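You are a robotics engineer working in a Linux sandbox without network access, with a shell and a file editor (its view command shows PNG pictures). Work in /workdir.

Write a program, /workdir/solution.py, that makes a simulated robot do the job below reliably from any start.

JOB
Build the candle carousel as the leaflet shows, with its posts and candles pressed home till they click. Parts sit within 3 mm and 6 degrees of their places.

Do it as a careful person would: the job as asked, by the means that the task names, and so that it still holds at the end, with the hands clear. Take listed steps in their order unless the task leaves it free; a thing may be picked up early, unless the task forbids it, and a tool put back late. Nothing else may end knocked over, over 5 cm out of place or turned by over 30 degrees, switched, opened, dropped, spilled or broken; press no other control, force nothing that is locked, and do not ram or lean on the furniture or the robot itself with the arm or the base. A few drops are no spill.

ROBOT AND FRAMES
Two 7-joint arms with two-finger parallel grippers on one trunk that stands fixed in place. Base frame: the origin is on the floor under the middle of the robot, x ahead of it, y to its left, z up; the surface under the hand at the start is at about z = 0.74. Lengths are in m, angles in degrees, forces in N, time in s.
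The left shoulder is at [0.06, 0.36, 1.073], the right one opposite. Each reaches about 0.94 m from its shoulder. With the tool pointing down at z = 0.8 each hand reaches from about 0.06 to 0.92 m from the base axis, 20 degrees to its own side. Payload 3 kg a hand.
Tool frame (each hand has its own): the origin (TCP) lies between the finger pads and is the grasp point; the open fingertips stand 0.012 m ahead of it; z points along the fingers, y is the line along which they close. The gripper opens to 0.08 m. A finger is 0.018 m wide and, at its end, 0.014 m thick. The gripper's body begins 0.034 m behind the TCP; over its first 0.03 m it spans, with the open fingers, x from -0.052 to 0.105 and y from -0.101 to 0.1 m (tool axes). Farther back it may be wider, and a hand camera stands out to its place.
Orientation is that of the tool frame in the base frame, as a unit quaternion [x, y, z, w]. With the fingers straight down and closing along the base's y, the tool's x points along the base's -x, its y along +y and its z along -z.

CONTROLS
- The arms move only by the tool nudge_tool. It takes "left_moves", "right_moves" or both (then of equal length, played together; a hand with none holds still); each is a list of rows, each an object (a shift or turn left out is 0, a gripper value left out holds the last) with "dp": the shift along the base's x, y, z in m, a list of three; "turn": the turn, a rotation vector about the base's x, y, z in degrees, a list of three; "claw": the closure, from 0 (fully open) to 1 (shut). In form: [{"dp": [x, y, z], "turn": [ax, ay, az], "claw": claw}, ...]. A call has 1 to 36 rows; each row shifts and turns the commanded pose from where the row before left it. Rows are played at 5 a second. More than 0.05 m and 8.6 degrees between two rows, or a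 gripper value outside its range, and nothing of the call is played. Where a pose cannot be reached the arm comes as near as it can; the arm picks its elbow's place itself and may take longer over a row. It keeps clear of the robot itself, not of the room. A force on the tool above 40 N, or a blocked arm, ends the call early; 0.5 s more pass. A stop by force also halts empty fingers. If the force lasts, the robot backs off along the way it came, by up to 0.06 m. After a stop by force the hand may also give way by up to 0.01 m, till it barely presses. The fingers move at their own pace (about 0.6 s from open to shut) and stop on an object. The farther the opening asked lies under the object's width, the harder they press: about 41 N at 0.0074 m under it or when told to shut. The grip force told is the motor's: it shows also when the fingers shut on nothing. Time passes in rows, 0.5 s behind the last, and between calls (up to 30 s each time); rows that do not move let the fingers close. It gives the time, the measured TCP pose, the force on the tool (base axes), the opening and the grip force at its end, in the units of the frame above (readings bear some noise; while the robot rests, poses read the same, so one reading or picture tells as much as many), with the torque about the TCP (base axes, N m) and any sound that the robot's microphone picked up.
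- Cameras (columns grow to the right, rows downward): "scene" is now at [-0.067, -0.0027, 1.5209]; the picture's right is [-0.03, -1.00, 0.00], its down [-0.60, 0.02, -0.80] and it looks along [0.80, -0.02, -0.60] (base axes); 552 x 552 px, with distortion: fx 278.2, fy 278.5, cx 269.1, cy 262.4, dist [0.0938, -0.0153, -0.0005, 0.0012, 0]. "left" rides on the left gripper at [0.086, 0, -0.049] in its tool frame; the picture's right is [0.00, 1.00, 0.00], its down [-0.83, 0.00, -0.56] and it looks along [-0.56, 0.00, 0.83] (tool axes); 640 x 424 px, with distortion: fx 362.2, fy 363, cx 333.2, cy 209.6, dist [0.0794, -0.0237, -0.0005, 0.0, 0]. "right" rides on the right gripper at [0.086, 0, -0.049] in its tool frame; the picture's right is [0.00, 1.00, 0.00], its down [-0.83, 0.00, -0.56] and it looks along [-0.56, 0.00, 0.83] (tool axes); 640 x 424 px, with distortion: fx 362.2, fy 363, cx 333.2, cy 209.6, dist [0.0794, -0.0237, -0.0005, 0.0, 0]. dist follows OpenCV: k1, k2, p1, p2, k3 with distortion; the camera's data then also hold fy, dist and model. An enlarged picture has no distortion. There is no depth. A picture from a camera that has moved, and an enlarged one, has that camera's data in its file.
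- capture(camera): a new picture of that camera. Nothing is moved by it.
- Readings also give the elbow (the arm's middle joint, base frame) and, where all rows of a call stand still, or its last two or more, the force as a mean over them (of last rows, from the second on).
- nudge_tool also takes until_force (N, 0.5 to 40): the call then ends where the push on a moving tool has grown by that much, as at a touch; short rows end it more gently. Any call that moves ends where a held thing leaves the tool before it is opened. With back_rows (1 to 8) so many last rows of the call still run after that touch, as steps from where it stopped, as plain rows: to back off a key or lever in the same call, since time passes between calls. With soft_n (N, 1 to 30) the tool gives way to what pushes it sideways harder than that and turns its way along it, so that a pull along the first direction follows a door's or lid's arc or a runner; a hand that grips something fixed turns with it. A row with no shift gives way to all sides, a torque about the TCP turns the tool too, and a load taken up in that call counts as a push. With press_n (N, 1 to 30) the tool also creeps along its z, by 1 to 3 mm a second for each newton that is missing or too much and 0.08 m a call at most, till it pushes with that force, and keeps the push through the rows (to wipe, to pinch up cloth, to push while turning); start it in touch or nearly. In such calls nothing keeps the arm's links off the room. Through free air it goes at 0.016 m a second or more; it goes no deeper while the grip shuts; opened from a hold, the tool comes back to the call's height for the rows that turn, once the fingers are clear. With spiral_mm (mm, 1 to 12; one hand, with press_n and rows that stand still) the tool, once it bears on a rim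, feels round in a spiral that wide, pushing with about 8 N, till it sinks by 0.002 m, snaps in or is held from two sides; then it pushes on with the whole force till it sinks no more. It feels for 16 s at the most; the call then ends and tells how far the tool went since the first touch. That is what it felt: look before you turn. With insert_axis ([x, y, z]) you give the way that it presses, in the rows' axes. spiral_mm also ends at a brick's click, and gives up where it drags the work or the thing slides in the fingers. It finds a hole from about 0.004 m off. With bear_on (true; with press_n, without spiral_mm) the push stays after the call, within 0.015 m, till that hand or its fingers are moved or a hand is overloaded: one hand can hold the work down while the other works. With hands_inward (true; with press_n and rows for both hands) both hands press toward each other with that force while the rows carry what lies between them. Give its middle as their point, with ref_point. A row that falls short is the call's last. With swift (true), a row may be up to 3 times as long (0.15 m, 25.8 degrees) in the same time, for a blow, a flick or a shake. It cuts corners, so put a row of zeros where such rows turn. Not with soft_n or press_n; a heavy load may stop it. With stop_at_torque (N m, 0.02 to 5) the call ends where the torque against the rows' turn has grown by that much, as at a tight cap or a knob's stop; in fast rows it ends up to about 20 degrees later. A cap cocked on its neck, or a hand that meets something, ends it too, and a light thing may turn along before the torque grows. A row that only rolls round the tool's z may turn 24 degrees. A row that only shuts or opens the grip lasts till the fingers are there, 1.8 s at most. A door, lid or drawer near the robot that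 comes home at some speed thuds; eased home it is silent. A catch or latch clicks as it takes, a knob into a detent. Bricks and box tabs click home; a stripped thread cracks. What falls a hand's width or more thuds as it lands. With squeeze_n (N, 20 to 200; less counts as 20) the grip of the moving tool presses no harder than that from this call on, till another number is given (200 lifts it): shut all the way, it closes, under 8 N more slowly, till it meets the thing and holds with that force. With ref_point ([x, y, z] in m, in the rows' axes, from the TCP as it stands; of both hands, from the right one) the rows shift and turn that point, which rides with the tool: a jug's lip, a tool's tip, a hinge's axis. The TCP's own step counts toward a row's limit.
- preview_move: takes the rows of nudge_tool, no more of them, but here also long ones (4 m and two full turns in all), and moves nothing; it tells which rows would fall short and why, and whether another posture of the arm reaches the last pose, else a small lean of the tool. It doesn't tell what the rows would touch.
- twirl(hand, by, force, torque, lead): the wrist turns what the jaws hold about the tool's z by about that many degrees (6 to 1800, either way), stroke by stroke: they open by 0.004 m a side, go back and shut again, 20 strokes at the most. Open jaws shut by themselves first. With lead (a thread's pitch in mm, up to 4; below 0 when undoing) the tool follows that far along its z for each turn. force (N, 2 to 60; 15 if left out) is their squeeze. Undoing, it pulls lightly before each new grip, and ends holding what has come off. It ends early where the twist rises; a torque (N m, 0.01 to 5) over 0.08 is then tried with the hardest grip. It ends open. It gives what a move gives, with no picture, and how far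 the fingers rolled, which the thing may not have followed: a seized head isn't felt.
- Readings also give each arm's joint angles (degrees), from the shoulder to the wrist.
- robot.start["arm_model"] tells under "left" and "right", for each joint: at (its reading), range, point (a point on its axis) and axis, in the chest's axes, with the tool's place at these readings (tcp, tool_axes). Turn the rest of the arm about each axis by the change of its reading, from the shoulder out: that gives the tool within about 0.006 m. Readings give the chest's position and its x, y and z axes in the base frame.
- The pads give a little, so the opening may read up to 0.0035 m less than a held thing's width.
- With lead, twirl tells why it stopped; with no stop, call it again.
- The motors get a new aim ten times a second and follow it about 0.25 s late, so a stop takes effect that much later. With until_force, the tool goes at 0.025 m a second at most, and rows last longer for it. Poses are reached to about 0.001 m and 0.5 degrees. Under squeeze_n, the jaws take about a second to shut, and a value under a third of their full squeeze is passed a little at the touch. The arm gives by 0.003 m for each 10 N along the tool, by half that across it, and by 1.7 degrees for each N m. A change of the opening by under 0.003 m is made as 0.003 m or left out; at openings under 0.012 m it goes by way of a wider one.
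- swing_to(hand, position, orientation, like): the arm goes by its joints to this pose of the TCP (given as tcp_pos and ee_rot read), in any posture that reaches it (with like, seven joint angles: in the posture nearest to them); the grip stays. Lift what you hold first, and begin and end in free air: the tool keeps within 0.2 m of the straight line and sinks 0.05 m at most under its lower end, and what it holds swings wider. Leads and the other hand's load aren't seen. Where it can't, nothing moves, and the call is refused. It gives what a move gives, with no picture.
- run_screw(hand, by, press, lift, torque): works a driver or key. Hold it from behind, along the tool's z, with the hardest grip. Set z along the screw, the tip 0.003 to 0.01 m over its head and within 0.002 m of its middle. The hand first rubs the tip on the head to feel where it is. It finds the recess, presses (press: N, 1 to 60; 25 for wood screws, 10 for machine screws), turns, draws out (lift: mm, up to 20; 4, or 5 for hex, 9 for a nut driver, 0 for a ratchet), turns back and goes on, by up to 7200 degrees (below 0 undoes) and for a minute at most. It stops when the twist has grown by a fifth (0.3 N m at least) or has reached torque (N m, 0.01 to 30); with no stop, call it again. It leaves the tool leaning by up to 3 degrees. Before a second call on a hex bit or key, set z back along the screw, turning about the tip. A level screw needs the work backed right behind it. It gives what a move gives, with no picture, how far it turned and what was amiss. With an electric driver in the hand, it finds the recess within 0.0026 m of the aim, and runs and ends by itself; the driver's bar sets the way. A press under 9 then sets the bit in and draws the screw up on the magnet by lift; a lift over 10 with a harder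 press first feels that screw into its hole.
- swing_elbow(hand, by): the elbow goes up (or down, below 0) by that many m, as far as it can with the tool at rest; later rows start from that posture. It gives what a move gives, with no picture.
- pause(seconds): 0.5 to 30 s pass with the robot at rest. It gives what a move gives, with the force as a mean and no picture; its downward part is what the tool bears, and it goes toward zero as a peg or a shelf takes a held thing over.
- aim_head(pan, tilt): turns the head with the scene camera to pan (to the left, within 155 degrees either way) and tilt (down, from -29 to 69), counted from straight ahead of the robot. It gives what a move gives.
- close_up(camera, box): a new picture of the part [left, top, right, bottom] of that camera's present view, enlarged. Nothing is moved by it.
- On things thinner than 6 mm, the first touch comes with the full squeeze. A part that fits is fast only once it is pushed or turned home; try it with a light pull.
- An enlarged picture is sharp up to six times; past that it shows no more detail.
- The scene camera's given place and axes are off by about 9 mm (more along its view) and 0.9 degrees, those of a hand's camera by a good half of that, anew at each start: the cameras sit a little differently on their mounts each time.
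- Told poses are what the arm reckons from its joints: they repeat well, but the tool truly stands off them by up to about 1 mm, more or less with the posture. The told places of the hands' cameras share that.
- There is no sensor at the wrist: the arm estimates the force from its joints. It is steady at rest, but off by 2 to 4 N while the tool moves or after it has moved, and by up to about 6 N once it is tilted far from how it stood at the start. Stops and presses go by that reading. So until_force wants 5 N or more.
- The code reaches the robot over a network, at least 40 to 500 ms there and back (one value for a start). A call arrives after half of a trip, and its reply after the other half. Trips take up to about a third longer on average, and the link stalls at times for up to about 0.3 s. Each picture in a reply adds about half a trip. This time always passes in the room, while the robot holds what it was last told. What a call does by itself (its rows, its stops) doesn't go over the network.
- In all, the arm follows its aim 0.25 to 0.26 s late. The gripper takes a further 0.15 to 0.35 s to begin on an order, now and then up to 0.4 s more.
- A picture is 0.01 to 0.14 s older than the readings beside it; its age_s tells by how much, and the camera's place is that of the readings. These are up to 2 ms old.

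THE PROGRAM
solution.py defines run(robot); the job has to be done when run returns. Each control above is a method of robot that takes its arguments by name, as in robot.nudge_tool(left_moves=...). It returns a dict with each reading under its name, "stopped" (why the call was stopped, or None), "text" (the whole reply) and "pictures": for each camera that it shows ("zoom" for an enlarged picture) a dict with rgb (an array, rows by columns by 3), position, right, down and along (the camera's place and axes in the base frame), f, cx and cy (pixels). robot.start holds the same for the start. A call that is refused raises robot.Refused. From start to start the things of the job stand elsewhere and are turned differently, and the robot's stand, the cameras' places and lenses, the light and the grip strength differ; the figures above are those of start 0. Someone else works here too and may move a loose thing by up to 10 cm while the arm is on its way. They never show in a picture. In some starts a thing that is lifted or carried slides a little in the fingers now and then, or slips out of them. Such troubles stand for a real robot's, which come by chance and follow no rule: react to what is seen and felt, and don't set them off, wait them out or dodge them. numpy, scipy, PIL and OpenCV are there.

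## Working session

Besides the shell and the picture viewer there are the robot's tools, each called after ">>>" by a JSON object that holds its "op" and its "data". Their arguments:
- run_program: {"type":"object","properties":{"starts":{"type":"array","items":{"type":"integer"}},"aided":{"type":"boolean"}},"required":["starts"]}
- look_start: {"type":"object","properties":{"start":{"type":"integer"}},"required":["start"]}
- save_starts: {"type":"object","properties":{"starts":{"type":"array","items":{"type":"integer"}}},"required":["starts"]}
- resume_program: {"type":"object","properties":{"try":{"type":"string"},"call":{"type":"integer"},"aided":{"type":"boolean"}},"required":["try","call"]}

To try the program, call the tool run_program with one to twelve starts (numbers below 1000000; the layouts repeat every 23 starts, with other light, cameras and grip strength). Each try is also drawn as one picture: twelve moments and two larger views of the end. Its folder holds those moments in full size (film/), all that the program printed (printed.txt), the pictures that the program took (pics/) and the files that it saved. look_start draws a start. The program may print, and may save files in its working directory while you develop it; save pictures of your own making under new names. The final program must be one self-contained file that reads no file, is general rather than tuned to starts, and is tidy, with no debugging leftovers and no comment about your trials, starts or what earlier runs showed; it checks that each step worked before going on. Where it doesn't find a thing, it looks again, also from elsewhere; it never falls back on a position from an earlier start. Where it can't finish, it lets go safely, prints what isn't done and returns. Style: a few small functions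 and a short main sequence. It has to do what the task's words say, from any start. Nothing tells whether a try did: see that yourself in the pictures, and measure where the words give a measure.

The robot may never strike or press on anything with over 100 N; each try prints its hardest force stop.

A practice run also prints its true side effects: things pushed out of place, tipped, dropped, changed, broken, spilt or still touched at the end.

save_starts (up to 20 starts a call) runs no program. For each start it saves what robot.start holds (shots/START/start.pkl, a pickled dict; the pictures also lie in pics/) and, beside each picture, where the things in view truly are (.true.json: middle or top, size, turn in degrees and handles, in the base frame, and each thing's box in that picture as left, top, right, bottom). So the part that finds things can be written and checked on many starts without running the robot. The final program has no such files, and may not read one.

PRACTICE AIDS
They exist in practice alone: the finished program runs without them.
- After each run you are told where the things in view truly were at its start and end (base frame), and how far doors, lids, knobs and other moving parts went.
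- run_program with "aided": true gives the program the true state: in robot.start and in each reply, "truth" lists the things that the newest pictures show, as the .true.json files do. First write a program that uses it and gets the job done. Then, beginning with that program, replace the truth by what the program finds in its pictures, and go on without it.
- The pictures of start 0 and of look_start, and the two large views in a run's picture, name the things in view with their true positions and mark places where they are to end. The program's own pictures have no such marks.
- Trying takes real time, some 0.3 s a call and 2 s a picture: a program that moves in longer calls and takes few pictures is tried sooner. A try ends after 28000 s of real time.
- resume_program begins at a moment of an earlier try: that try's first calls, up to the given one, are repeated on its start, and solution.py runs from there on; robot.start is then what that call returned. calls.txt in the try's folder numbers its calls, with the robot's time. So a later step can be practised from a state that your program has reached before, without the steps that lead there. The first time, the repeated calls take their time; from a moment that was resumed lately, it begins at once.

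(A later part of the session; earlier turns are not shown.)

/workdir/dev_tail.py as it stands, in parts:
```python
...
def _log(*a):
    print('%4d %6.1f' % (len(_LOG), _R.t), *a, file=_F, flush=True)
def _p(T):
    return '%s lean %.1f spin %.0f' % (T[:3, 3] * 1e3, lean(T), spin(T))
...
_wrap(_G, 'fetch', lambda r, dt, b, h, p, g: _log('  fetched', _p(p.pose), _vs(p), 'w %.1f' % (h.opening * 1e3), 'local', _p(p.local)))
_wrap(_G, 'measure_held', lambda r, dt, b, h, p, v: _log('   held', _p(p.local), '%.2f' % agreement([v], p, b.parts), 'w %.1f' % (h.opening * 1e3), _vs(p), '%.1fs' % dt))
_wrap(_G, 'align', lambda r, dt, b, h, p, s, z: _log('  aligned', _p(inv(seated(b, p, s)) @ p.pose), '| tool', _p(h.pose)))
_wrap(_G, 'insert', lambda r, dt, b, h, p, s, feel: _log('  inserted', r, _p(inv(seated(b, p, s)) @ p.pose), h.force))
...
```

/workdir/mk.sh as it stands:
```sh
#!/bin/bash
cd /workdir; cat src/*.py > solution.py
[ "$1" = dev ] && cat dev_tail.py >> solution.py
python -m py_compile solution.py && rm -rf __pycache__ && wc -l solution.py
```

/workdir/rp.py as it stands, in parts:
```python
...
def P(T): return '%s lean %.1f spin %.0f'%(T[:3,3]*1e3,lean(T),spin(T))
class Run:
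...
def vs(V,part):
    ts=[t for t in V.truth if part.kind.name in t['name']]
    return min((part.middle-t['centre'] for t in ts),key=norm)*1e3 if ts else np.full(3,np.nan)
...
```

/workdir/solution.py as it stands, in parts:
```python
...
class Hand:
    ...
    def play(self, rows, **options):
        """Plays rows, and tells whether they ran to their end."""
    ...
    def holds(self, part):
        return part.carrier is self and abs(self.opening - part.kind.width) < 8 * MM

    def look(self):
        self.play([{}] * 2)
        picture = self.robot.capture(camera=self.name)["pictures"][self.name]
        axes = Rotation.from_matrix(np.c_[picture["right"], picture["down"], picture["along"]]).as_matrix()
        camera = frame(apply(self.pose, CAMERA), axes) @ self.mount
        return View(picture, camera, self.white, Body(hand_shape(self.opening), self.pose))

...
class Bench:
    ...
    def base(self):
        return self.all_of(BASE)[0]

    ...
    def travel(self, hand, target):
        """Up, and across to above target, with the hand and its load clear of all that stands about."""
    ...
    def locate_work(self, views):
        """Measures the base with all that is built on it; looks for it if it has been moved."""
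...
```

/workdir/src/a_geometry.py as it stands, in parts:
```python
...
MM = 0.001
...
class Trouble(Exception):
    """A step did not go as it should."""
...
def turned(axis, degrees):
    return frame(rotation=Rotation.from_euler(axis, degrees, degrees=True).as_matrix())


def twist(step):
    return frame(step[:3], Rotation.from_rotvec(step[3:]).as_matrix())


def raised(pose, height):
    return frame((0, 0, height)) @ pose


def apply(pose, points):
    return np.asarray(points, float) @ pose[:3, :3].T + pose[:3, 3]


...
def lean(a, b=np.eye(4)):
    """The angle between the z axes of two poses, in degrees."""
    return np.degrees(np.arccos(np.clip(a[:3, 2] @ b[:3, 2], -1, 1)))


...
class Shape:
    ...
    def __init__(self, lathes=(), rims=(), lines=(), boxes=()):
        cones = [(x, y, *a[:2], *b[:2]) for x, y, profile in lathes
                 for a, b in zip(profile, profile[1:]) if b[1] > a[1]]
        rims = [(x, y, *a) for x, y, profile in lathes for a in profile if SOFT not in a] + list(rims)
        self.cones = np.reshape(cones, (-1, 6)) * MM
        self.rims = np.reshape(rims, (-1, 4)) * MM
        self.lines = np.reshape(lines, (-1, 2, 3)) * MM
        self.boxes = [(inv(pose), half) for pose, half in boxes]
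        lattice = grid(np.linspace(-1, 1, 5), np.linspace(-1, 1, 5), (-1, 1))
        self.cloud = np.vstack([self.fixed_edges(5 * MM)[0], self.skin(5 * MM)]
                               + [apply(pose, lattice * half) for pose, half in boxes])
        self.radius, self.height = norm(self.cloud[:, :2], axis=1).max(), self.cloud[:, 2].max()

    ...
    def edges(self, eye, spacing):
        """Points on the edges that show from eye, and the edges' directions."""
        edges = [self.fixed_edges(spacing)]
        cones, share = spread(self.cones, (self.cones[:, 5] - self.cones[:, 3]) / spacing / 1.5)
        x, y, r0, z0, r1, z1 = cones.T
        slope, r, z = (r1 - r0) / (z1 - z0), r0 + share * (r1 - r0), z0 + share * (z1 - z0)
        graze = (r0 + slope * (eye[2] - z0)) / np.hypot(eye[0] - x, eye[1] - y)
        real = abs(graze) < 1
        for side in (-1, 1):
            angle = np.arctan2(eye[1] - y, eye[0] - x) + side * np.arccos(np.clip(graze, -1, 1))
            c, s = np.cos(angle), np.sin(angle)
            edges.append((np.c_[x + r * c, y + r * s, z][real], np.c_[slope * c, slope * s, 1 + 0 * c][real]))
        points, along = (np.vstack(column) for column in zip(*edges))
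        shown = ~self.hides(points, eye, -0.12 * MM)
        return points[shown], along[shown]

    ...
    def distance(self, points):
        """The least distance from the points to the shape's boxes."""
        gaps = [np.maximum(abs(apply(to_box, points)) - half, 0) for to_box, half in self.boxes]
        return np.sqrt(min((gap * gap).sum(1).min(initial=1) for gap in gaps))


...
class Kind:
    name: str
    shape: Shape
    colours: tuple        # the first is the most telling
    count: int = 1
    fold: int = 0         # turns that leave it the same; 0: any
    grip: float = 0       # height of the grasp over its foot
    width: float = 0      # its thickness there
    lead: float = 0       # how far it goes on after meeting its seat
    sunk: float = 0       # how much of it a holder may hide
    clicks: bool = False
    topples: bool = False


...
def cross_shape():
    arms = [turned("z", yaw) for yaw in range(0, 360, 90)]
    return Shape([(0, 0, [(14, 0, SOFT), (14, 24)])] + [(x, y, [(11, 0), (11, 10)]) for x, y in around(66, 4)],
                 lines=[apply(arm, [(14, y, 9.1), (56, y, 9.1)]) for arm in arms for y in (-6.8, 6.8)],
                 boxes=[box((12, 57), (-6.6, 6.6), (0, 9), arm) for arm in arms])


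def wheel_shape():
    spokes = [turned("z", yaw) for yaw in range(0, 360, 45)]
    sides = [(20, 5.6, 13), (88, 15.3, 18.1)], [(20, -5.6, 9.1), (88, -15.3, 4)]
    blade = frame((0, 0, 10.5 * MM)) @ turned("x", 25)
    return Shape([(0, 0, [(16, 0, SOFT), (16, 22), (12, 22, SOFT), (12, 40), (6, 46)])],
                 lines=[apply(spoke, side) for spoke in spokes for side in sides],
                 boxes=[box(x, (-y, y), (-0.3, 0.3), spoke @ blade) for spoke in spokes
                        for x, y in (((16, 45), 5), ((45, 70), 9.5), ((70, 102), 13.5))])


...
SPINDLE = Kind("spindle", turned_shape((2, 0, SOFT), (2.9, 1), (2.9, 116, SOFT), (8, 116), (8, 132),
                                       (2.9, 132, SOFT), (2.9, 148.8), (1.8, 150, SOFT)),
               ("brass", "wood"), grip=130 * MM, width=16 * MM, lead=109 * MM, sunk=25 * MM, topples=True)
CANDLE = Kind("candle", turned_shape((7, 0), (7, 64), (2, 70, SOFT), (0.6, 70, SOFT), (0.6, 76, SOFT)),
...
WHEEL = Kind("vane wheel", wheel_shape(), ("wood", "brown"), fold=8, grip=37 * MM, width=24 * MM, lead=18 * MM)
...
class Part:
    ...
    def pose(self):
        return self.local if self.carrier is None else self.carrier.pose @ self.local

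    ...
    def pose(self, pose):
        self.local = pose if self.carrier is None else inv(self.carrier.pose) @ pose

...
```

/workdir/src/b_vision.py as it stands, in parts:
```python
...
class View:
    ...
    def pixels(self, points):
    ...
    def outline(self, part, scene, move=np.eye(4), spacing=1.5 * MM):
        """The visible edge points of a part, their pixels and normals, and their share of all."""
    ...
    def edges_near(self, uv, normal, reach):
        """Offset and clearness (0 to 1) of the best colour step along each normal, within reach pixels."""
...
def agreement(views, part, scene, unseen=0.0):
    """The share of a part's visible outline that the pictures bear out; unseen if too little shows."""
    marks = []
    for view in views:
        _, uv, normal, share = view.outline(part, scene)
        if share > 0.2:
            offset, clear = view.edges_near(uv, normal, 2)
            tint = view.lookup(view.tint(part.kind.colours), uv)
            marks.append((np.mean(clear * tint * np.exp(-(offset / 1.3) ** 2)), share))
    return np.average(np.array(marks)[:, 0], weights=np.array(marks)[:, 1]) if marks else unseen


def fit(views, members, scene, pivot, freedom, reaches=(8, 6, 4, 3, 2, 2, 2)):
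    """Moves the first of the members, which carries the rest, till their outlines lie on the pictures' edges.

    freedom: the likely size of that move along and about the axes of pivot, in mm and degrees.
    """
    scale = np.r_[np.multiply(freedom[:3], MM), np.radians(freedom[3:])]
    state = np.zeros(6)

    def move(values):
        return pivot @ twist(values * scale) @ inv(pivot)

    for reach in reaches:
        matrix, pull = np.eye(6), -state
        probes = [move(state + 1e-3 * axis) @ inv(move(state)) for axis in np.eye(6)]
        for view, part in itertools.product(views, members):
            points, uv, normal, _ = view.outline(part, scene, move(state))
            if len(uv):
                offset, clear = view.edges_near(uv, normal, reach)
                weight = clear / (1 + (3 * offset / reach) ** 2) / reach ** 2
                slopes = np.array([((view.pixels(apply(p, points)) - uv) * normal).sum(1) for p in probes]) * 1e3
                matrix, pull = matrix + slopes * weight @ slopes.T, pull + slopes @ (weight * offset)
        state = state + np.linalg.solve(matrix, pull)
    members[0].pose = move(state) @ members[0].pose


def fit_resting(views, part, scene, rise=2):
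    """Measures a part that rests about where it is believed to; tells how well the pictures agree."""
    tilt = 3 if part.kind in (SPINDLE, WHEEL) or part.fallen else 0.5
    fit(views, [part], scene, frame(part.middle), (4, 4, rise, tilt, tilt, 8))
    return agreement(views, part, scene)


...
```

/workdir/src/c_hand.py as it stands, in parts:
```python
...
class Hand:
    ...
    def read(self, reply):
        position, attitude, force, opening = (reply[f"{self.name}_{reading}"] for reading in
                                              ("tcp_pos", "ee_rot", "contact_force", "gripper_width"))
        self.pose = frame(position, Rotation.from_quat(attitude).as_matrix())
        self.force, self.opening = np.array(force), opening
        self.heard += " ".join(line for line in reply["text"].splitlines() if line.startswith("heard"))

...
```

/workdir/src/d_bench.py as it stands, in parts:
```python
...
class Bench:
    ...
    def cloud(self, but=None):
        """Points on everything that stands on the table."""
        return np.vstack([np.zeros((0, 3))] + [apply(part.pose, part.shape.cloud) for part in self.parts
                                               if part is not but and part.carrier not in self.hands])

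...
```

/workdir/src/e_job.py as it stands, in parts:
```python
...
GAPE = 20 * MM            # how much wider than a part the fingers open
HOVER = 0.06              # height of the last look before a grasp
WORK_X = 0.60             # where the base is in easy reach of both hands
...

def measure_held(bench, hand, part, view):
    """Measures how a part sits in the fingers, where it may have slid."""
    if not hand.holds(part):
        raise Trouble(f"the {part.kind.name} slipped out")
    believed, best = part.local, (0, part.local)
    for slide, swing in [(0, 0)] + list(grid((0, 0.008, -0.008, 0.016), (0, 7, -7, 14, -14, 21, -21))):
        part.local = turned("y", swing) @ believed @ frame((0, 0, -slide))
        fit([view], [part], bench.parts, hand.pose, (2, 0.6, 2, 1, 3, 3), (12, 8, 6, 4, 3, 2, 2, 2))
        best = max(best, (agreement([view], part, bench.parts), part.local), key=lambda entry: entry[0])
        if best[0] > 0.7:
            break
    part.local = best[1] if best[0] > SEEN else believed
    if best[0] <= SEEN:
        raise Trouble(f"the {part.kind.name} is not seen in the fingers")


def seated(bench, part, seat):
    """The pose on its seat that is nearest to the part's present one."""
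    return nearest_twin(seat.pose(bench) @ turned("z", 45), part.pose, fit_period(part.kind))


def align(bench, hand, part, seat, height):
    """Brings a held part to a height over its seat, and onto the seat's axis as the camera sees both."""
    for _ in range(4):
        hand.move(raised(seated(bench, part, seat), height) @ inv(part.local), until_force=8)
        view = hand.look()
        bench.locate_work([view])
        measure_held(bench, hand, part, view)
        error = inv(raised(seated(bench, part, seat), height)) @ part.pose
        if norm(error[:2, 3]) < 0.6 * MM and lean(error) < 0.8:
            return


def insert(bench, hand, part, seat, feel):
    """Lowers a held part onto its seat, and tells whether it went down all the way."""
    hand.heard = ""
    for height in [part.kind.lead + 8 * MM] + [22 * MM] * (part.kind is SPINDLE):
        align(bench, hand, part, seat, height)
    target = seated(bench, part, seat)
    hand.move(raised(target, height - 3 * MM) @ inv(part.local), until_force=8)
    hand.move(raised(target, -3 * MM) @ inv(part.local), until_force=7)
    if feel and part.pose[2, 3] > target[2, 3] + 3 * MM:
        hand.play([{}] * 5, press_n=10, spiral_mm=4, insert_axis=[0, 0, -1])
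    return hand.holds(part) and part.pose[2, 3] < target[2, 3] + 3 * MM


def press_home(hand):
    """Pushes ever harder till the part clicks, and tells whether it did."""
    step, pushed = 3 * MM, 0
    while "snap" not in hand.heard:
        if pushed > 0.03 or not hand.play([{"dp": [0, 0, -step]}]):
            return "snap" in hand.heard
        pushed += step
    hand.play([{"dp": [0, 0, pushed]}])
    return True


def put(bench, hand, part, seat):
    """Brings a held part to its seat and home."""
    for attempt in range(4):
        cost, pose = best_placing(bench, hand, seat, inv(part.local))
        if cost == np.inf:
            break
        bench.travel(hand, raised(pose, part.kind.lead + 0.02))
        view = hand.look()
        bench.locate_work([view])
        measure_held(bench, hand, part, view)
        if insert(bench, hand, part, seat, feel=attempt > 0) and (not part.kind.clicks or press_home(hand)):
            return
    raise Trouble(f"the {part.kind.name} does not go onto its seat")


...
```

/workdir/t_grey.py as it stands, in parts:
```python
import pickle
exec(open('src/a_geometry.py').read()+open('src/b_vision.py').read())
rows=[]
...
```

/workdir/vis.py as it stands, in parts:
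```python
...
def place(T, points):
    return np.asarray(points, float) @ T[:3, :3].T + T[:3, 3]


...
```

View /tmp/m.png

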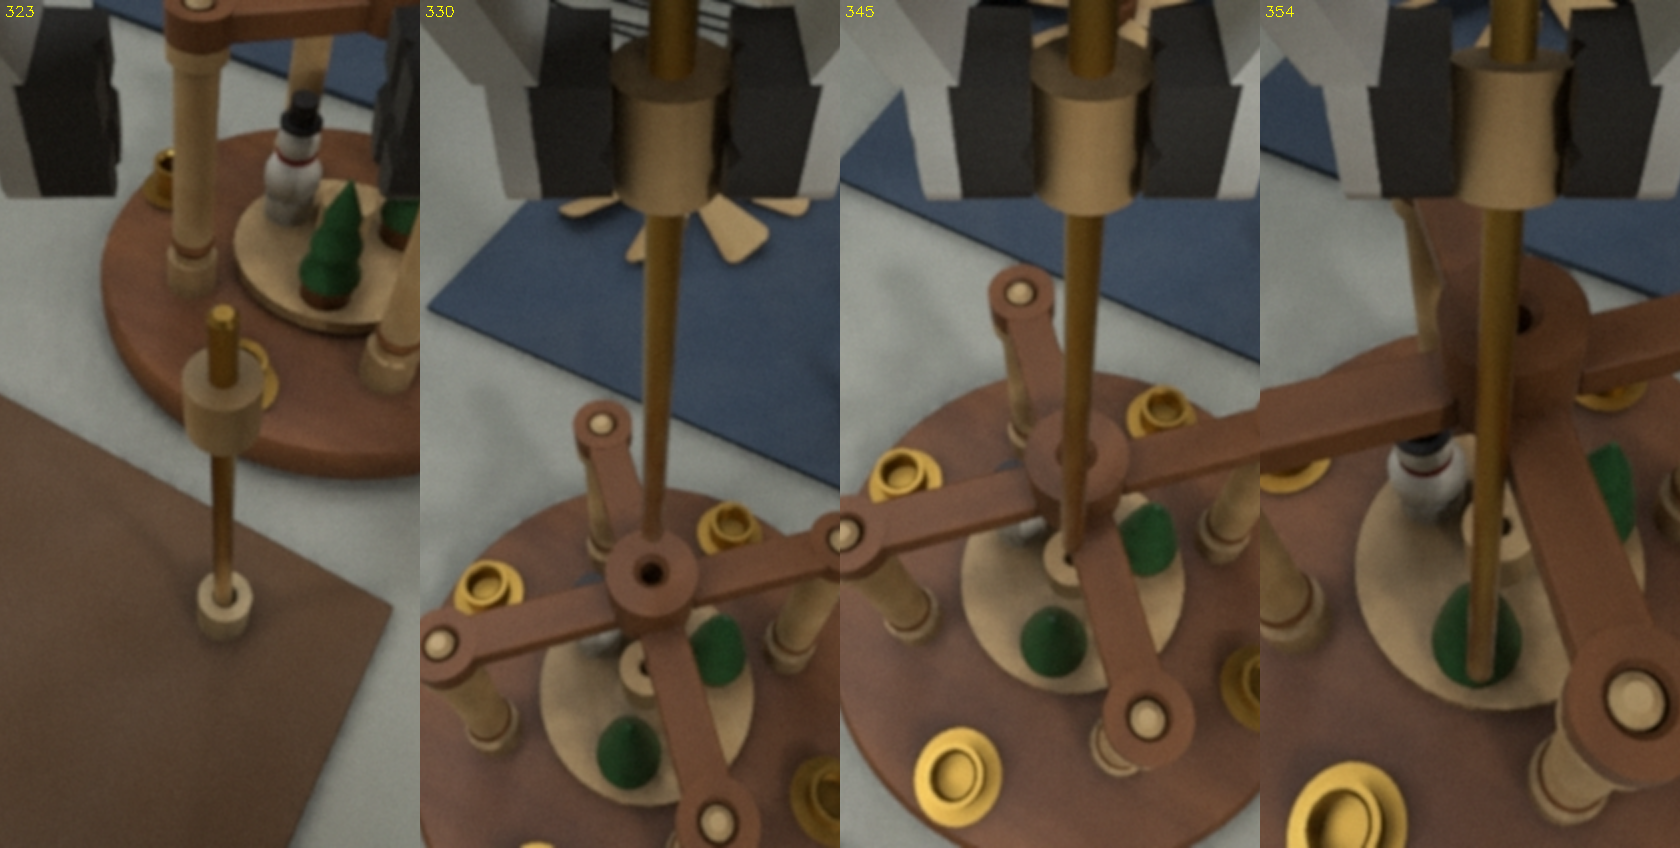

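```bash
cd /workdir; cut -c1-170 runs/010_start0/log.txt | sed -n '191,260p' | grep -v seated | head -40; python - <<'E'
s=open('src/a_geometry.py').read()
s=s.replace('''            edges.append((np.c_[x + r * c, y + r * s, z][real], np.c_[slope * c, slope * s, 1 + 0 * c][real]))''','''            edges.append((np.c_[x + r * c, y + r * s, z][real], side * np.c_[slope * c, slope * s, 1 + 0 * c][real]))''')
s=s.replace('''"""Points on the edges that show from eye, and the edges' directions."""''','''"""Points on the edges that show from eye, and their directions, counterclockwise round the body."""''')
s=s.replace('''lines=[apply(arm, [(14, y, 9.1), (56, y, 9.1)]) for arm in arms for y in (-6.8, 6.8)],''','''lines=[apply(arm, side) for arm in arms for side in sides],''')
s=s.replace('''    arms = [turned("z", yaw) for yaw in range(0, 360, 90)]
''','''    arms = [turned("z", yaw) for yaw in range(0, 360, 90)]
    sides = [(56, 6.8, 9.1), (14, 6.8, 9.1)], [(14, -6.8, 9.1), (56, -6.8, 9.1)]
''')
s=s.replace("sides = [(20, 5.6, 13), (88, 15.3, 18.1)], [","sides = [(88, 15.3, 18.1), (20, 5.6, 13)], [")
open('src/a_geometry.py','w').write(s)
v=open('src/b_vision.py').read()
a=v.index('def fit(views');b=v.index('def fit_resting')
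v=v[:a]+'''def fit(views, members, scene, pivot, freedom, reaches=(8, 6, 4, 3, 2, 2, 2)):
    """Moves the first of the members, which carries the rest, till their outlines lie on the pictures' edges.

    freedom: the likely size of that move along and about the axes of pivot, in mm and degrees.
    A seventh unknown lets the outlines swell, so that a blurred width is not taken for a distance.
    """
    scale = np.r_[np.multiply(freedom[:3], MM), np.radians(freedom[3:])]
    state = np.zeros(7)

    def move(values):
        return pivot @ twist(values[:6] * scale) @ inv(pivot)

    for reach in reaches:
        matrix, pull = np.eye(7), -state
        probes = [move(state + 1e-3 * axis) @ inv(move(state)) for axis in np.eye(7)[:6]]
        for view, part in itertools.product(views, members):
            points, uv, normal, _ = view.outline(part, scene, move(state))
            if len(uv):
                offset, clear = view.edges_near(uv + state[6] * normal, normal, reach)
                weight = clear / (1 + (3 * offset / reach) ** 2) / reach ** 2
                slopes = [((view.pixels(apply(probe, points)) - uv) * normal).sum(1) * 1e3 for probe in probes]
                slopes = np.array(slopes + [np.ones(len(uv))])
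                matrix, pull = matrix + slopes * weight @ slopes.T, pull + slopes @ (weight * offset)
        state = state + np.linalg.solve(matrix, pull)
    members[0].pose = move(state) @ members[0].pose
    return state[6]


'''+v[b:]
open('src/b_vision.py','w').write(v)
E
cat > t_held.py <<'E'
from rp import *
R=Run(sys.argv[1]);prior=None
for c in R.views:
    V,parts=R.view(c);held=[p for p in parts if p.carrier is V.hand]
    if not held: prior=None;continue
    p=held[0]
    if prior is None: prior=p.local
    p.local=prior
    sw=fit([V],[p],parts,V.hand.pose,eval(sys.argv[2]),(12,8,6,4,3,2,2,2))
    print(c,p.kind.name,P(p.local),'swell %.2f agr %.2f'%(sw,agreement([V],p,parts)),vs(V,p))
E
python t_held.py 010 "(2,.6,2,1,3,3)"
```

```text
 379  567.5    work [607.6  18.8 741.2] lean 0.3 spin -0 0.70 vs truth [-1.3  0.7  1.7]
 379  567.5 survey 4 views 13s
 379  567.5      base [607.6  18.8 741.2] lean 0.3 spin -0 0.70 
 379  567.5      vane wheel [ 763.3 -313.3  745. ] lean 0.1 spin 12 0.94 
 379  567.5      candle [ 565.2 -289.3  744. ] lean 0.1 spin -0 0.81 
 379  567.5      candle [ 565.7 -349.7  744. ] lean 0.1 spin -0 0.78 
 379  567.5      candle [ 564.4 -229.1  744.8] lean 0.0 spin 0 0.80 
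 379  567.5      candle [ 563.8 -169.3  745.3] lean 0.0 spin 0 0.77 
 379  567.5      spindle [601.6  33.9 763.2] lean 0.9 spin -0 0.44 
 379  567.5 base at [607.6  18.8 741.2] lean 0.3 spin -0
 379  567.5 CHOOSE 1s left spindle [601.6  33.9 763.2] lean 0.9 spin -0 | tool [603.7  33.5 893.1] lean 179.1 spin -75 | seat [ 0  0 40]
 386  595.2    rest spindle moved [-1.3  1.4  0.2] lean 1.3 0.26 vs truth [  0.9  -8.5 -13.9]
 386  595.2 TROUBLE in fetch the spindle is not where it was
 405  617.4    work [607.8  18.8 741.1] lean 0.3 spin 0 0.72 vs truth [-1.2  0.7  1.6]
 405  617.4 survey 4 views 2s
 405  617.4      base [607.8  18.8 741.1] lean 0.3 spin 0 0.72 
 405  617.4      vane wheel [ 764.  -313.3  744.7] lean 0.0 spin 12 0.94 
 405  617.4      candle [ 565.8 -289.1  743.6] lean 0.2 spin -0 0.80 
 405  617.4      candle [ 566.4 -349.7  743.5] lean 0.1 spin -0 0.78 
 405  617.4      candle [ 564.9 -229.   744.6] lean 0.1 spin 0 0.79 
 405  617.4      candle [ 564.  -169.1  744.9] lean 0.1 spin 0 0.76 
 405  617.4      spindle [602.7  34.4 763.3] lean 0.7 spin -0 0.43 
 405  617.4 base at [607.8  18.8 741.1] lean 0.3 spin 0
 405  617.4 CHOOSE 1s left spindle [602.7  34.4 763.3] lean 0.7 spin -0 | tool [604.   33.4 893.3] lean 179.3 spin -75 | seat [ 0  0 40]
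 412  633.8    rest spindle moved [-1.8  0.9  0.2] lean 1.4 0.23 vs truth [  1.4  -8.7 -13.8]
 412  633.8 TROUBLE in fetch the spindle is not where it was
 431  654.3    work [607.6  18.8 741.2] lean 0.3 spin 0 0.72 vs truth [-1.4  0.7  1.7]
 431  654.3 survey 4 views 2s
 431  654.3      base [607.6  18.8 741.2] lean 0.3 spin 0 0.72 
 431  654.3      vane wheel [ 763.2 -313.1  745.3] lean 0.1 spin 12 0.90 
 431  654.3      candle [ 565.4 -288.9  743.8] lean 0.2 spin 0 0.79 
 431  654.3      candle [ 566.2 -349.6  743.9] lean 0.2 spin 0 0.76 
 431  654.3      candle [ 564.6 -228.9  745. ] lean 0.1 spin 0 0.78 
 431  654.3      candle [ 563.5 -169.1  744.9] lean 0.1 spin 0 0.76 
 431  654.3      spindle [602.7  34.6 763.4] lean 0.7 spin -0 0.46 
 431  654.3 base at [607.6  18.8 741.2] lean 0.3 spin 0
 431  654.3 CHOOSE 1s left spindle [602.7  34.6 763.4] lean 0.7 spin -0 | tool [603.8  33.4 893.4] lean 179.3 spin -75 | seat [ 0  0 40]
 438  672.4    rest spindle moved [-2.2  1.5  0.1] lean 1.4 0.27 vs truth [  0.9  -8.  -13.8]
 438  672.4 TROUBLE in fetch the spindle is not where it was
 457  693.2    work [607.7  18.9 740.8] lean 0.3 spin 0 0.71 vs truth [-1.3  0.8  1.3]
96 turntable [ 0.2  0.2 28.2] lean 179.8 spin 165 swell -0.14 agr 0.84 [-0.1  0.  -0.6]
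99 turntable [ 0.5 -0.  28.3] lean 179.6 spin 165 swell -0.14 agr 0.85 [ 0.4 -0.3 -0.8]
119 fir [ 0.5 -0.1 31.1] lean 179.6 spin -45 swell -0.19 agr 0.72 [ 0.6 -0.5 -2.7]
122 fir [ 0.4 -0.1 31.3] lean 179.7 spin -45 swell -0.15 agr 0.72 [-0.3 -1.  -2.6]
125 fir [ 0.5 -0.  31.2] lean 179.8 spin -45 swell -0.14 agr 0.72 [-0.3 -0.9 -2.8]
144 fir [ 3.5  0.  30. ] lean 171.2 spin 45 swell 0.13 agr 0.72 [ 0.4 -0.4 -2.1]
147 fir [ 3.8 -0.  30.1] lean 171.1 spin 45 swell 0.25 agr 0.70 [ 0.6  0.1 -1.5]
166 snowman [ 1.   0.  25.4] lean 178.8 spin -45 swell 0.31 agr 0.64 [-0.6  0.1  0.1]
169 snowman [ 0.9  0.  25.3] lean 178.8 spin -45 swell 0.15 agr 0.49 [-0.5 -0.3  0.1]
172 snowman [ 0.8  0.  25.5] lean 179.0 spin -45 swell 0.16 agr 0.56 [-0.5  0.2 -0.3]
175 snowman [ 1.1  0.1 25.2] lean 178.6 spin -45 swell 0.11 agr 0.50 [-0.9  0.2 -0.1]
194 post [13.3 -0.1 86.3] lean 170.9 spin -45 swell -0.42 agr 0.69 [ 0.9 -1.1 -2.1]
197 post [13.7 -0.3 85.9] lean 170.6 spin -45 swell -0.20 agr 0.79 [-0.4 -1.  -1.9]
200 post [13.9 -0.2 85.5] lean 170.2 spin -45 swell -0.18 agr 0.81 [-0.4 -0.9 -1.6]
223 post [14.3 -0.1 86.2] lean 170.3 spin -44 swell -0.09 agr 0.84 [ 0.8 -0.  -1.5]
226 post [14.3 -0.2 86.3] lean 170.2 spin -44 swell -0.03 agr 0.71 [ 0.9 -0.8 -2.4]
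250 post [14.9 -0.2 86.1] lean 170.1 spin -45 swell 0.09 agr 0.84 [ 0.6 -0.8 -2.1]
253 post [15.2 -0.1 85.8] lean 169.9 spin -45 swell -0.00 agr 0.71 [ 0.6 -0.4 -1.4]
256 post [15.1 -0.1 86. ] lean 170.1 spin -45 swell 0.08 agr 0.69 [ 0.5 -0.3 -1.7]
259 post [15.3 -0.1 85.9] lean 169.9 spin -45 swell 0.00 agr 0.68 [ 0.5 -0.4 -1.5]
262 post [15.4  0.2 85.7] lean 169.7 spin -45 swell 0.02 agr 0.68 [ 0.5 -0.1 -1.4]
282 post [14.2 -0.3 87.2] lean 170.2 spin -15 swell -0.10 agr 0.79 [-0.1 -0.7 -1.1]
285 post [14.4 -0.  87.3] lean 170.1 spin -15 swell -0.17 agr 0.78 [ 0.4  0.2 -1.4]
309 cross [ 0.2  0.2 23.5] lean 179.8 spin -105 swell 0.06 agr 0.81 [ 0.1 -0.4 -0.9]
312 cross [ 0.2  0.2 23.5] lean 179.8 spin -105 swell 0.03 agr 0.78 [ 0.5  0.2 -1. ]
330 spindle [ -0.4  -0.4 129.4] lean 179.6 spin -60 swell 0.62 agr 0.54 [-0.4  0.2 -0.9]
333 spindle [ -0.3  -0.5 129.6] lean 179.7 spin -60 swell 0.40 agr 0.60 [ 0.1  0.4 -0.2]
336 spindle [ -0.4  -0.3 129.6] lean 179.7 spin -60 swell 0.40 agr 0.59 [-0.2  0.4 -0.5]
339 spindle [  0.1  -0.2 129.7] lean 179.9 spin -60 swell 0.34 agr 0.65 [-0.1 -0.2 -0.7]
342 spindle [  0.6  -0.3 129.7] lean 179.8 spin -60 swell 0.36 agr 0.62 [ 0.3  0.6 -0.9]
345 spindle [  2.8   0.  129.5] lean 178.8 spin -60 swell 0.35 agr 0.69 [-0.2 -0.3 -0.7]
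348 spindle [  3.7  -0.3 129.5] lean 178.4 spin -60 swell 0.39 agr 0.67 [ 0.  -1.  -1.2]
351 spindle [  3.7  -0.  129.8] lean 178.3 spin -60 swell 0.11 agr 0.72 [ 1.  -1.7 -1.9]
354 spindle [  3.4   1.4 128.9] lean 178.1 spin -60 swell -1.34 agr 0.35 [  5.8 -13.7  -3.3]
```

```bash
cd /workdir; python - <<'E'
s=open('src/a_geometry.py').read()
s=s.replace("self.radius, self.height = norm(self.cloud[:, :2], axis=1).max(), self.cloud[:, 2].max()","self.radius, self.height = self.cones[:, 2].max(initial=0), self.cones[:, 5].max(initial=0)")
open('src/a_geometry.py','w').write(s)
v=open('src/b_vision.py').read()
v=v.replace('''            offset, clear = view.edges_near(uv, normal, 2)
''','''            offset, clear = view.edges_near(uv, normal, 2)
            offset -= np.clip(np.median(offset), -0.7, 0.7)
''')
open('src/b_vision.py','w').write(v)
E
python rp.py 010 360 256 169 125
```

```text
(no output)
```

View /tmp/m.png

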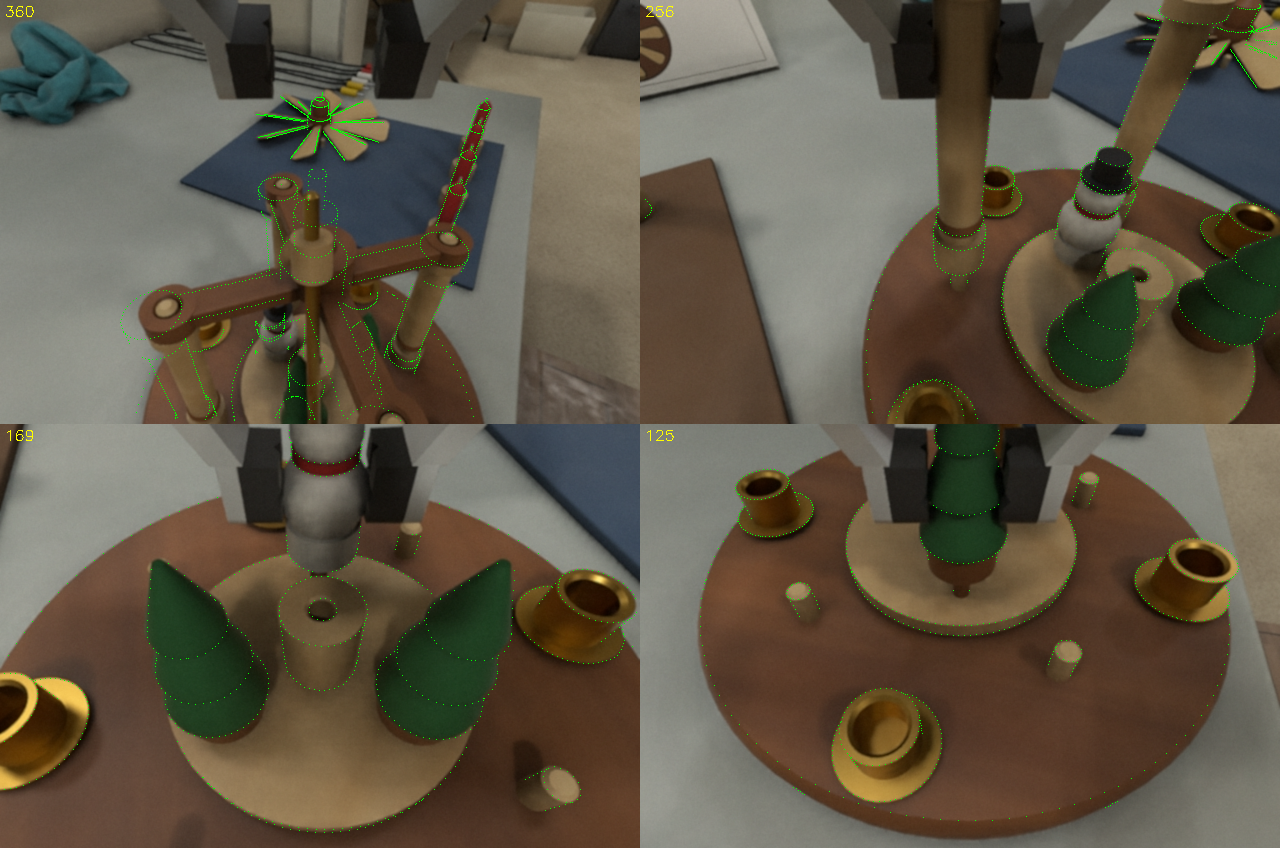

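```bash
cd /workdir; python - <<'E'
import re
s=open('src/a_geometry.py').read()
s=s.replace("    lead: float = 0       # how far it goes on after meeting its seat\n","    mouths: tuple = ()    # its heights over its seat where it meets a hole or a pin\n")
s=s.replace("lead=109 * MM","mouths=(109 * MM, 14 * MM)")
s=re.sub(r"lead=(\d+) \* MM",r"mouths=(\1 * MM,)",s)
open('src/a_geometry.py','w').write(s)
j=open('src/e_job.py').read()
a=j.index('def align(');b=j.index('def press_home')
j=j[:a]+'''def align(bench, hand, part, seat, height):
    """Brings a held part onto its seat's axis, as the camera sees both, and tells whether it is there."""
    for _ in range(4):
        if not hand.move(raised(seated(bench, part, seat), height) @ inv(part.local), until_force=8):
            return False
        measure_held(bench, hand, part)
        error = inv(seated(bench, part, seat)) @ part.pose
        if norm(error[:2, 3]) < 0.6 * MM and lean(error) < 0.8:
            break
    return norm(error[:2, 3]) < 2 * MM and lean(error) < 3


def insert(bench, hand, part, seat, feel):
    """Lowers a held part onto its seat, if need be feeling for the hole; tells whether it went all the way."""
    hand.heard = ""
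    stops = [mouth + 8 * MM for mouth in part.kind.mouths] + [0]
    for above, below in zip(stops, stops[1:]):
        if not align(bench, hand, part, seat, above):
            return False
        target = seated(bench, part, seat)
        hand.move(raised(target, above - 2 * MM) @ inv(part.local))
        hand.move(raised(target, below - OVER) @ inv(part.local), until_force=7)
        if feel and part.pose[2, 3] > target[2, 3] + below + 4 * MM:
            hand.play([{}] * 5, press_n=10, spiral_mm=4, insert_axis=[0, 0, -1])
        if not hand.holds(part) or part.pose[2, 3] > target[2, 3] + below + 4 * MM:
            return False
    return True


'''+j[b:]
j=j.replace('''def measure_held(bench, hand, part, view):
    """Measures how a part sits in the fingers, where it may have slid."""
    if not hand.holds(part):
        raise Trouble(f"the {part.kind.name} slipped out")
''','''def measure_held(bench, hand, part):
    """Measures in one picture the work, and how a part sits in the fingers, where it may have slid."""
    view = hand.look()
    if not hand.holds(part):
        raise Trouble(f"the {part.kind.name} slipped out")
    bench.locate_work([view])
''')
j=j.replace('''        bench.travel(hand, raised(pose, part.kind.lead + 0.02))
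        view = hand.look()
        bench.locate_work([view])
        measure_held(bench, hand, part, view)
''','''        bench.travel(hand, raised(pose, part.kind.mouths[0] + 0.02))
        measure_held(bench, hand, part)
''')
j=j.replace("HOVER = 0.06 ","OVER = 4 * MM\nHOVER = 0.06 ")
open('src/e_job.py','w').write(j)
d=open('dev_tail.py').read()
d=d.replace("lambda r, dt, b, h, p, v: _log('   held', _p(p.local), '%.2f' % agreement([v], p, b.parts)","lambda r, dt, b, h, p: _log('   held', _p(p.local), '%.2f' % agreement([_R.lastview], p, b.parts)")
d=d.replace("_log('  aligned', _p","_log('  aligned', r, _p")
open('dev_tail.py','w').write(d)
E
./mk.sh dev; cat >> solution.py <<'E'
_ins=insert
def insert(bench, hand, part, seat, feel):
    global OVER
    OVER = 0.030 if part.kind is WHEEL else 0.010 if part.kind is SPINDLE else 0.004
    if part.kind is WHEEL and not feel: part.kind.mouths=(0.02,)
    r=_ins(bench, hand, part, seat, feel)
    if part.kind in (SPINDLE,WHEEL):
        z=(inv(bench.base.pose)@part.pose)[2,3]*1e3; _log('SEAT',z,r)
        if abs(z-seat.place[2])<(7 if part.kind is SPINDLE else 30): seat.place=(0,0,z); return True
    return r
E
```

```text
1080 solution.py
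```

>>> {"op": "run_program", "data": {"starts": [0,8], "aided": true}}

```text
start 0: the program ran to its end; ended at 979 s after 612 calls; force stops 1, the hardest at 40 N; side effects: none; picture: runs/011_start0/film.png
truly, at the start (base frame, m): carousel base middle [0.657, 0.024, 0.758], turned 178.0 degrees; carousel turntable middle [0.665, 0.208, 0.761], turned -90.0 degrees; wooden snowman middle [0.565, 0.39, 0.773], turned -90.0 degrees; wooden fir middle [0.755, 0.207, 0.773], turned 174.0 degrees; wooden fir middle [0.599, 0.311, 0.773], turned 51.0 degrees; top cross middle [0.69, 0.35, 0.758], turned -90.0 degrees; brass spindle middle [0.578, 0.192, 0.821], turned -90.0 degrees; vane wheel middle [0.763, -0.315, 0.769], turned 12.0 degrees; turned post middle [0.815, 0.38, 0.804], turned -90.0 degrees; turned post middle [0.815, 0.32, 0.804], turned -90.0 degrees; turned post middle [0.815, 0.26, 0.804], turned -90.0 degrees; turned post middle [0.815, 0.2, 0.804], turned -90.0 degrees; slim candle middle [0.565, -0.17, 0.781], turned -90.0 degrees; slim candle middle [0.565, -0.23, 0.781], turned -90.0 degrees; slim candle middle [0.565, -0.29, 0.781], turned -90.0 degrees; slim candle middle [0.565, -0.35, 0.781], turned -90.0 degrees
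truly, at the end (base frame, m): carousel base middle [0.612, 0.025, 0.758], turned 178.0 degrees; carousel turntable middle [0.612, 0.025, 0.779], turned -45.0 degrees; wooden snowman middle [0.642, 0.017, 0.797], turned -60.0 degrees; wooden fir middle [0.59, 0.003, 0.797], turned 52.0 degrees; wooden fir middle [0.604, 0.054, 0.797], turned 26.0 degrees; top cross middle [0.693, 0.349, 0.758], turned -90.0 degrees; brass spindle middle [0.584, 0.19, 0.821], turned -90.0 degrees; vane wheel middle [0.763, -0.315, 0.769], turned 12.0 degrees; turned post middle [0.564, -0.02, 0.819], turned -137.0 degrees; turned post middle [0.657, -0.024, 0.819], turned -90.0 degrees; turned post middle [0.818, 0.26, 0.804], turned -90.0 degrees; turned post middle [0.819, 0.2, 0.804], turned -90.0 degrees; slim candle middle [0.565, -0.17, 0.781], turned -90.0 degrees; slim candle middle [0.565, -0.23, 0.781], turned -90.0 degrees; slim candle middle [0.565, -0.29, 0.781], turned -90.0 degrees; slim candle middle [0.565, -0.35, 0.781], turned -90.0 degrees
Trying again: the left hand was stopped on its way.
Trying again: the left hand was stopped on its way.
Trying again: the left hand was stopped on its way.
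Trying again: the left hand was stopped on its way.
Trying again: the left hand was stopped on its way.
Trying again: the left hand was stopped on its way.
Trying again: the post is not where it was.
Trying again: the post is not where it was.
Trying again: the post is not where it was.
Trying again: the post is not where it was.
Trying again: the post is not where it was.
Trying again: the post is not where it was.
Trying again: the post is not where it was.
Stopped: the post is not where it was. Not in place: post, post, cross, spindle, candle, candle, candle, candle, vane wheel.

start 8: the program ran to its end; ended at 73 s after 37 calls; force stops 0; side effects: none; picture: runs/011_start8/film.png
truly, at the start (base frame, m): carousel base middle [0.782, 0.058, 0.758], turned -90.0 degrees; carousel turntable middle [0.712, 0.24, 0.761], turned 96.0 degrees; wooden snowman middle [0.657, 0.364, 0.773], turned -113.0 degrees; wooden fir middle [0.806, 0.275, 0.773], turned -26.0 degrees; wooden fir middle [0.798, 0.222, 0.773], turned 12.0 degrees; top cross middle [0.751, 0.367, 0.758], turned -89.0 degrees; brass spindle middle [0.633, 0.229, 0.821], turned -86.0 degrees; vane wheel middle [0.811, -0.201, 0.769], turned 59.0 degrees; turned post middle [0.857, 0.432, 0.804], turned -86.0 degrees; turned post middle [0.861, 0.372, 0.804], turned -86.0 degrees; turned post middle [0.865, 0.312, 0.804], turned -86.0 degrees; turned post middle [0.869, 0.253, 0.804], turned -86.0 degrees; slim candle middle [0.605, -0.126, 0.781], turned -89.0 degrees; slim candle middle [0.607, -0.186, 0.781], turned -89.0 degrees; slim candle middle [0.608, -0.246, 0.781], turned -89.0 degrees; slim candle middle [0.61, -0.306, 0.781], turned -89.0 degrees
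truly, at the end (base frame, m): carousel base middle [0.782, 0.058, 0.758], turned -90.0 degrees; carousel turntable middle [0.712, 0.24, 0.761], turned 96.0 degrees; wooden snowman middle [0.657, 0.364, 0.773], turned -113.0 degrees; wooden fir middle [0.806, 0.275, 0.773], turned -26.0 degrees; wooden fir middle [0.798, 0.222, 0.773], turned 12.0 degrees; top cross middle [0.751, 0.367, 0.758], turned -89.0 degrees; brass spindle middle [0.633, 0.229, 0.821], turned -86.0 degrees; vane wheel middle [0.811, -0.201, 0.769], turned 59.0 degrees; turned post middle [0.857, 0.432, 0.804], turned -86.0 degrees; turned post middle [0.861, 0.372, 0.804], turned -86.0 degrees; turned post middle [0.865, 0.312, 0.804], turned -86.0 degrees; turned post middle [0.869, 0.253, 0.804], turned -86.0 degrees; slim candle middle [0.605, -0.126, 0.781], turned -89.0 degrees; slim candle middle [0.607, -0.186, 0.781], turned -89.0 degrees; slim candle middle [0.608, -0.246, 0.781], turned -89.0 degrees; slim candle middle [0.61, -0.306, 0.781], turned -89.0 degrees
Stopped: the right camera does not see the base well. Not in place: turntable, fir, fir, snowman, post, post, post, post, cross, spindle, candle, candle, candle, candle, vane wheel.
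```

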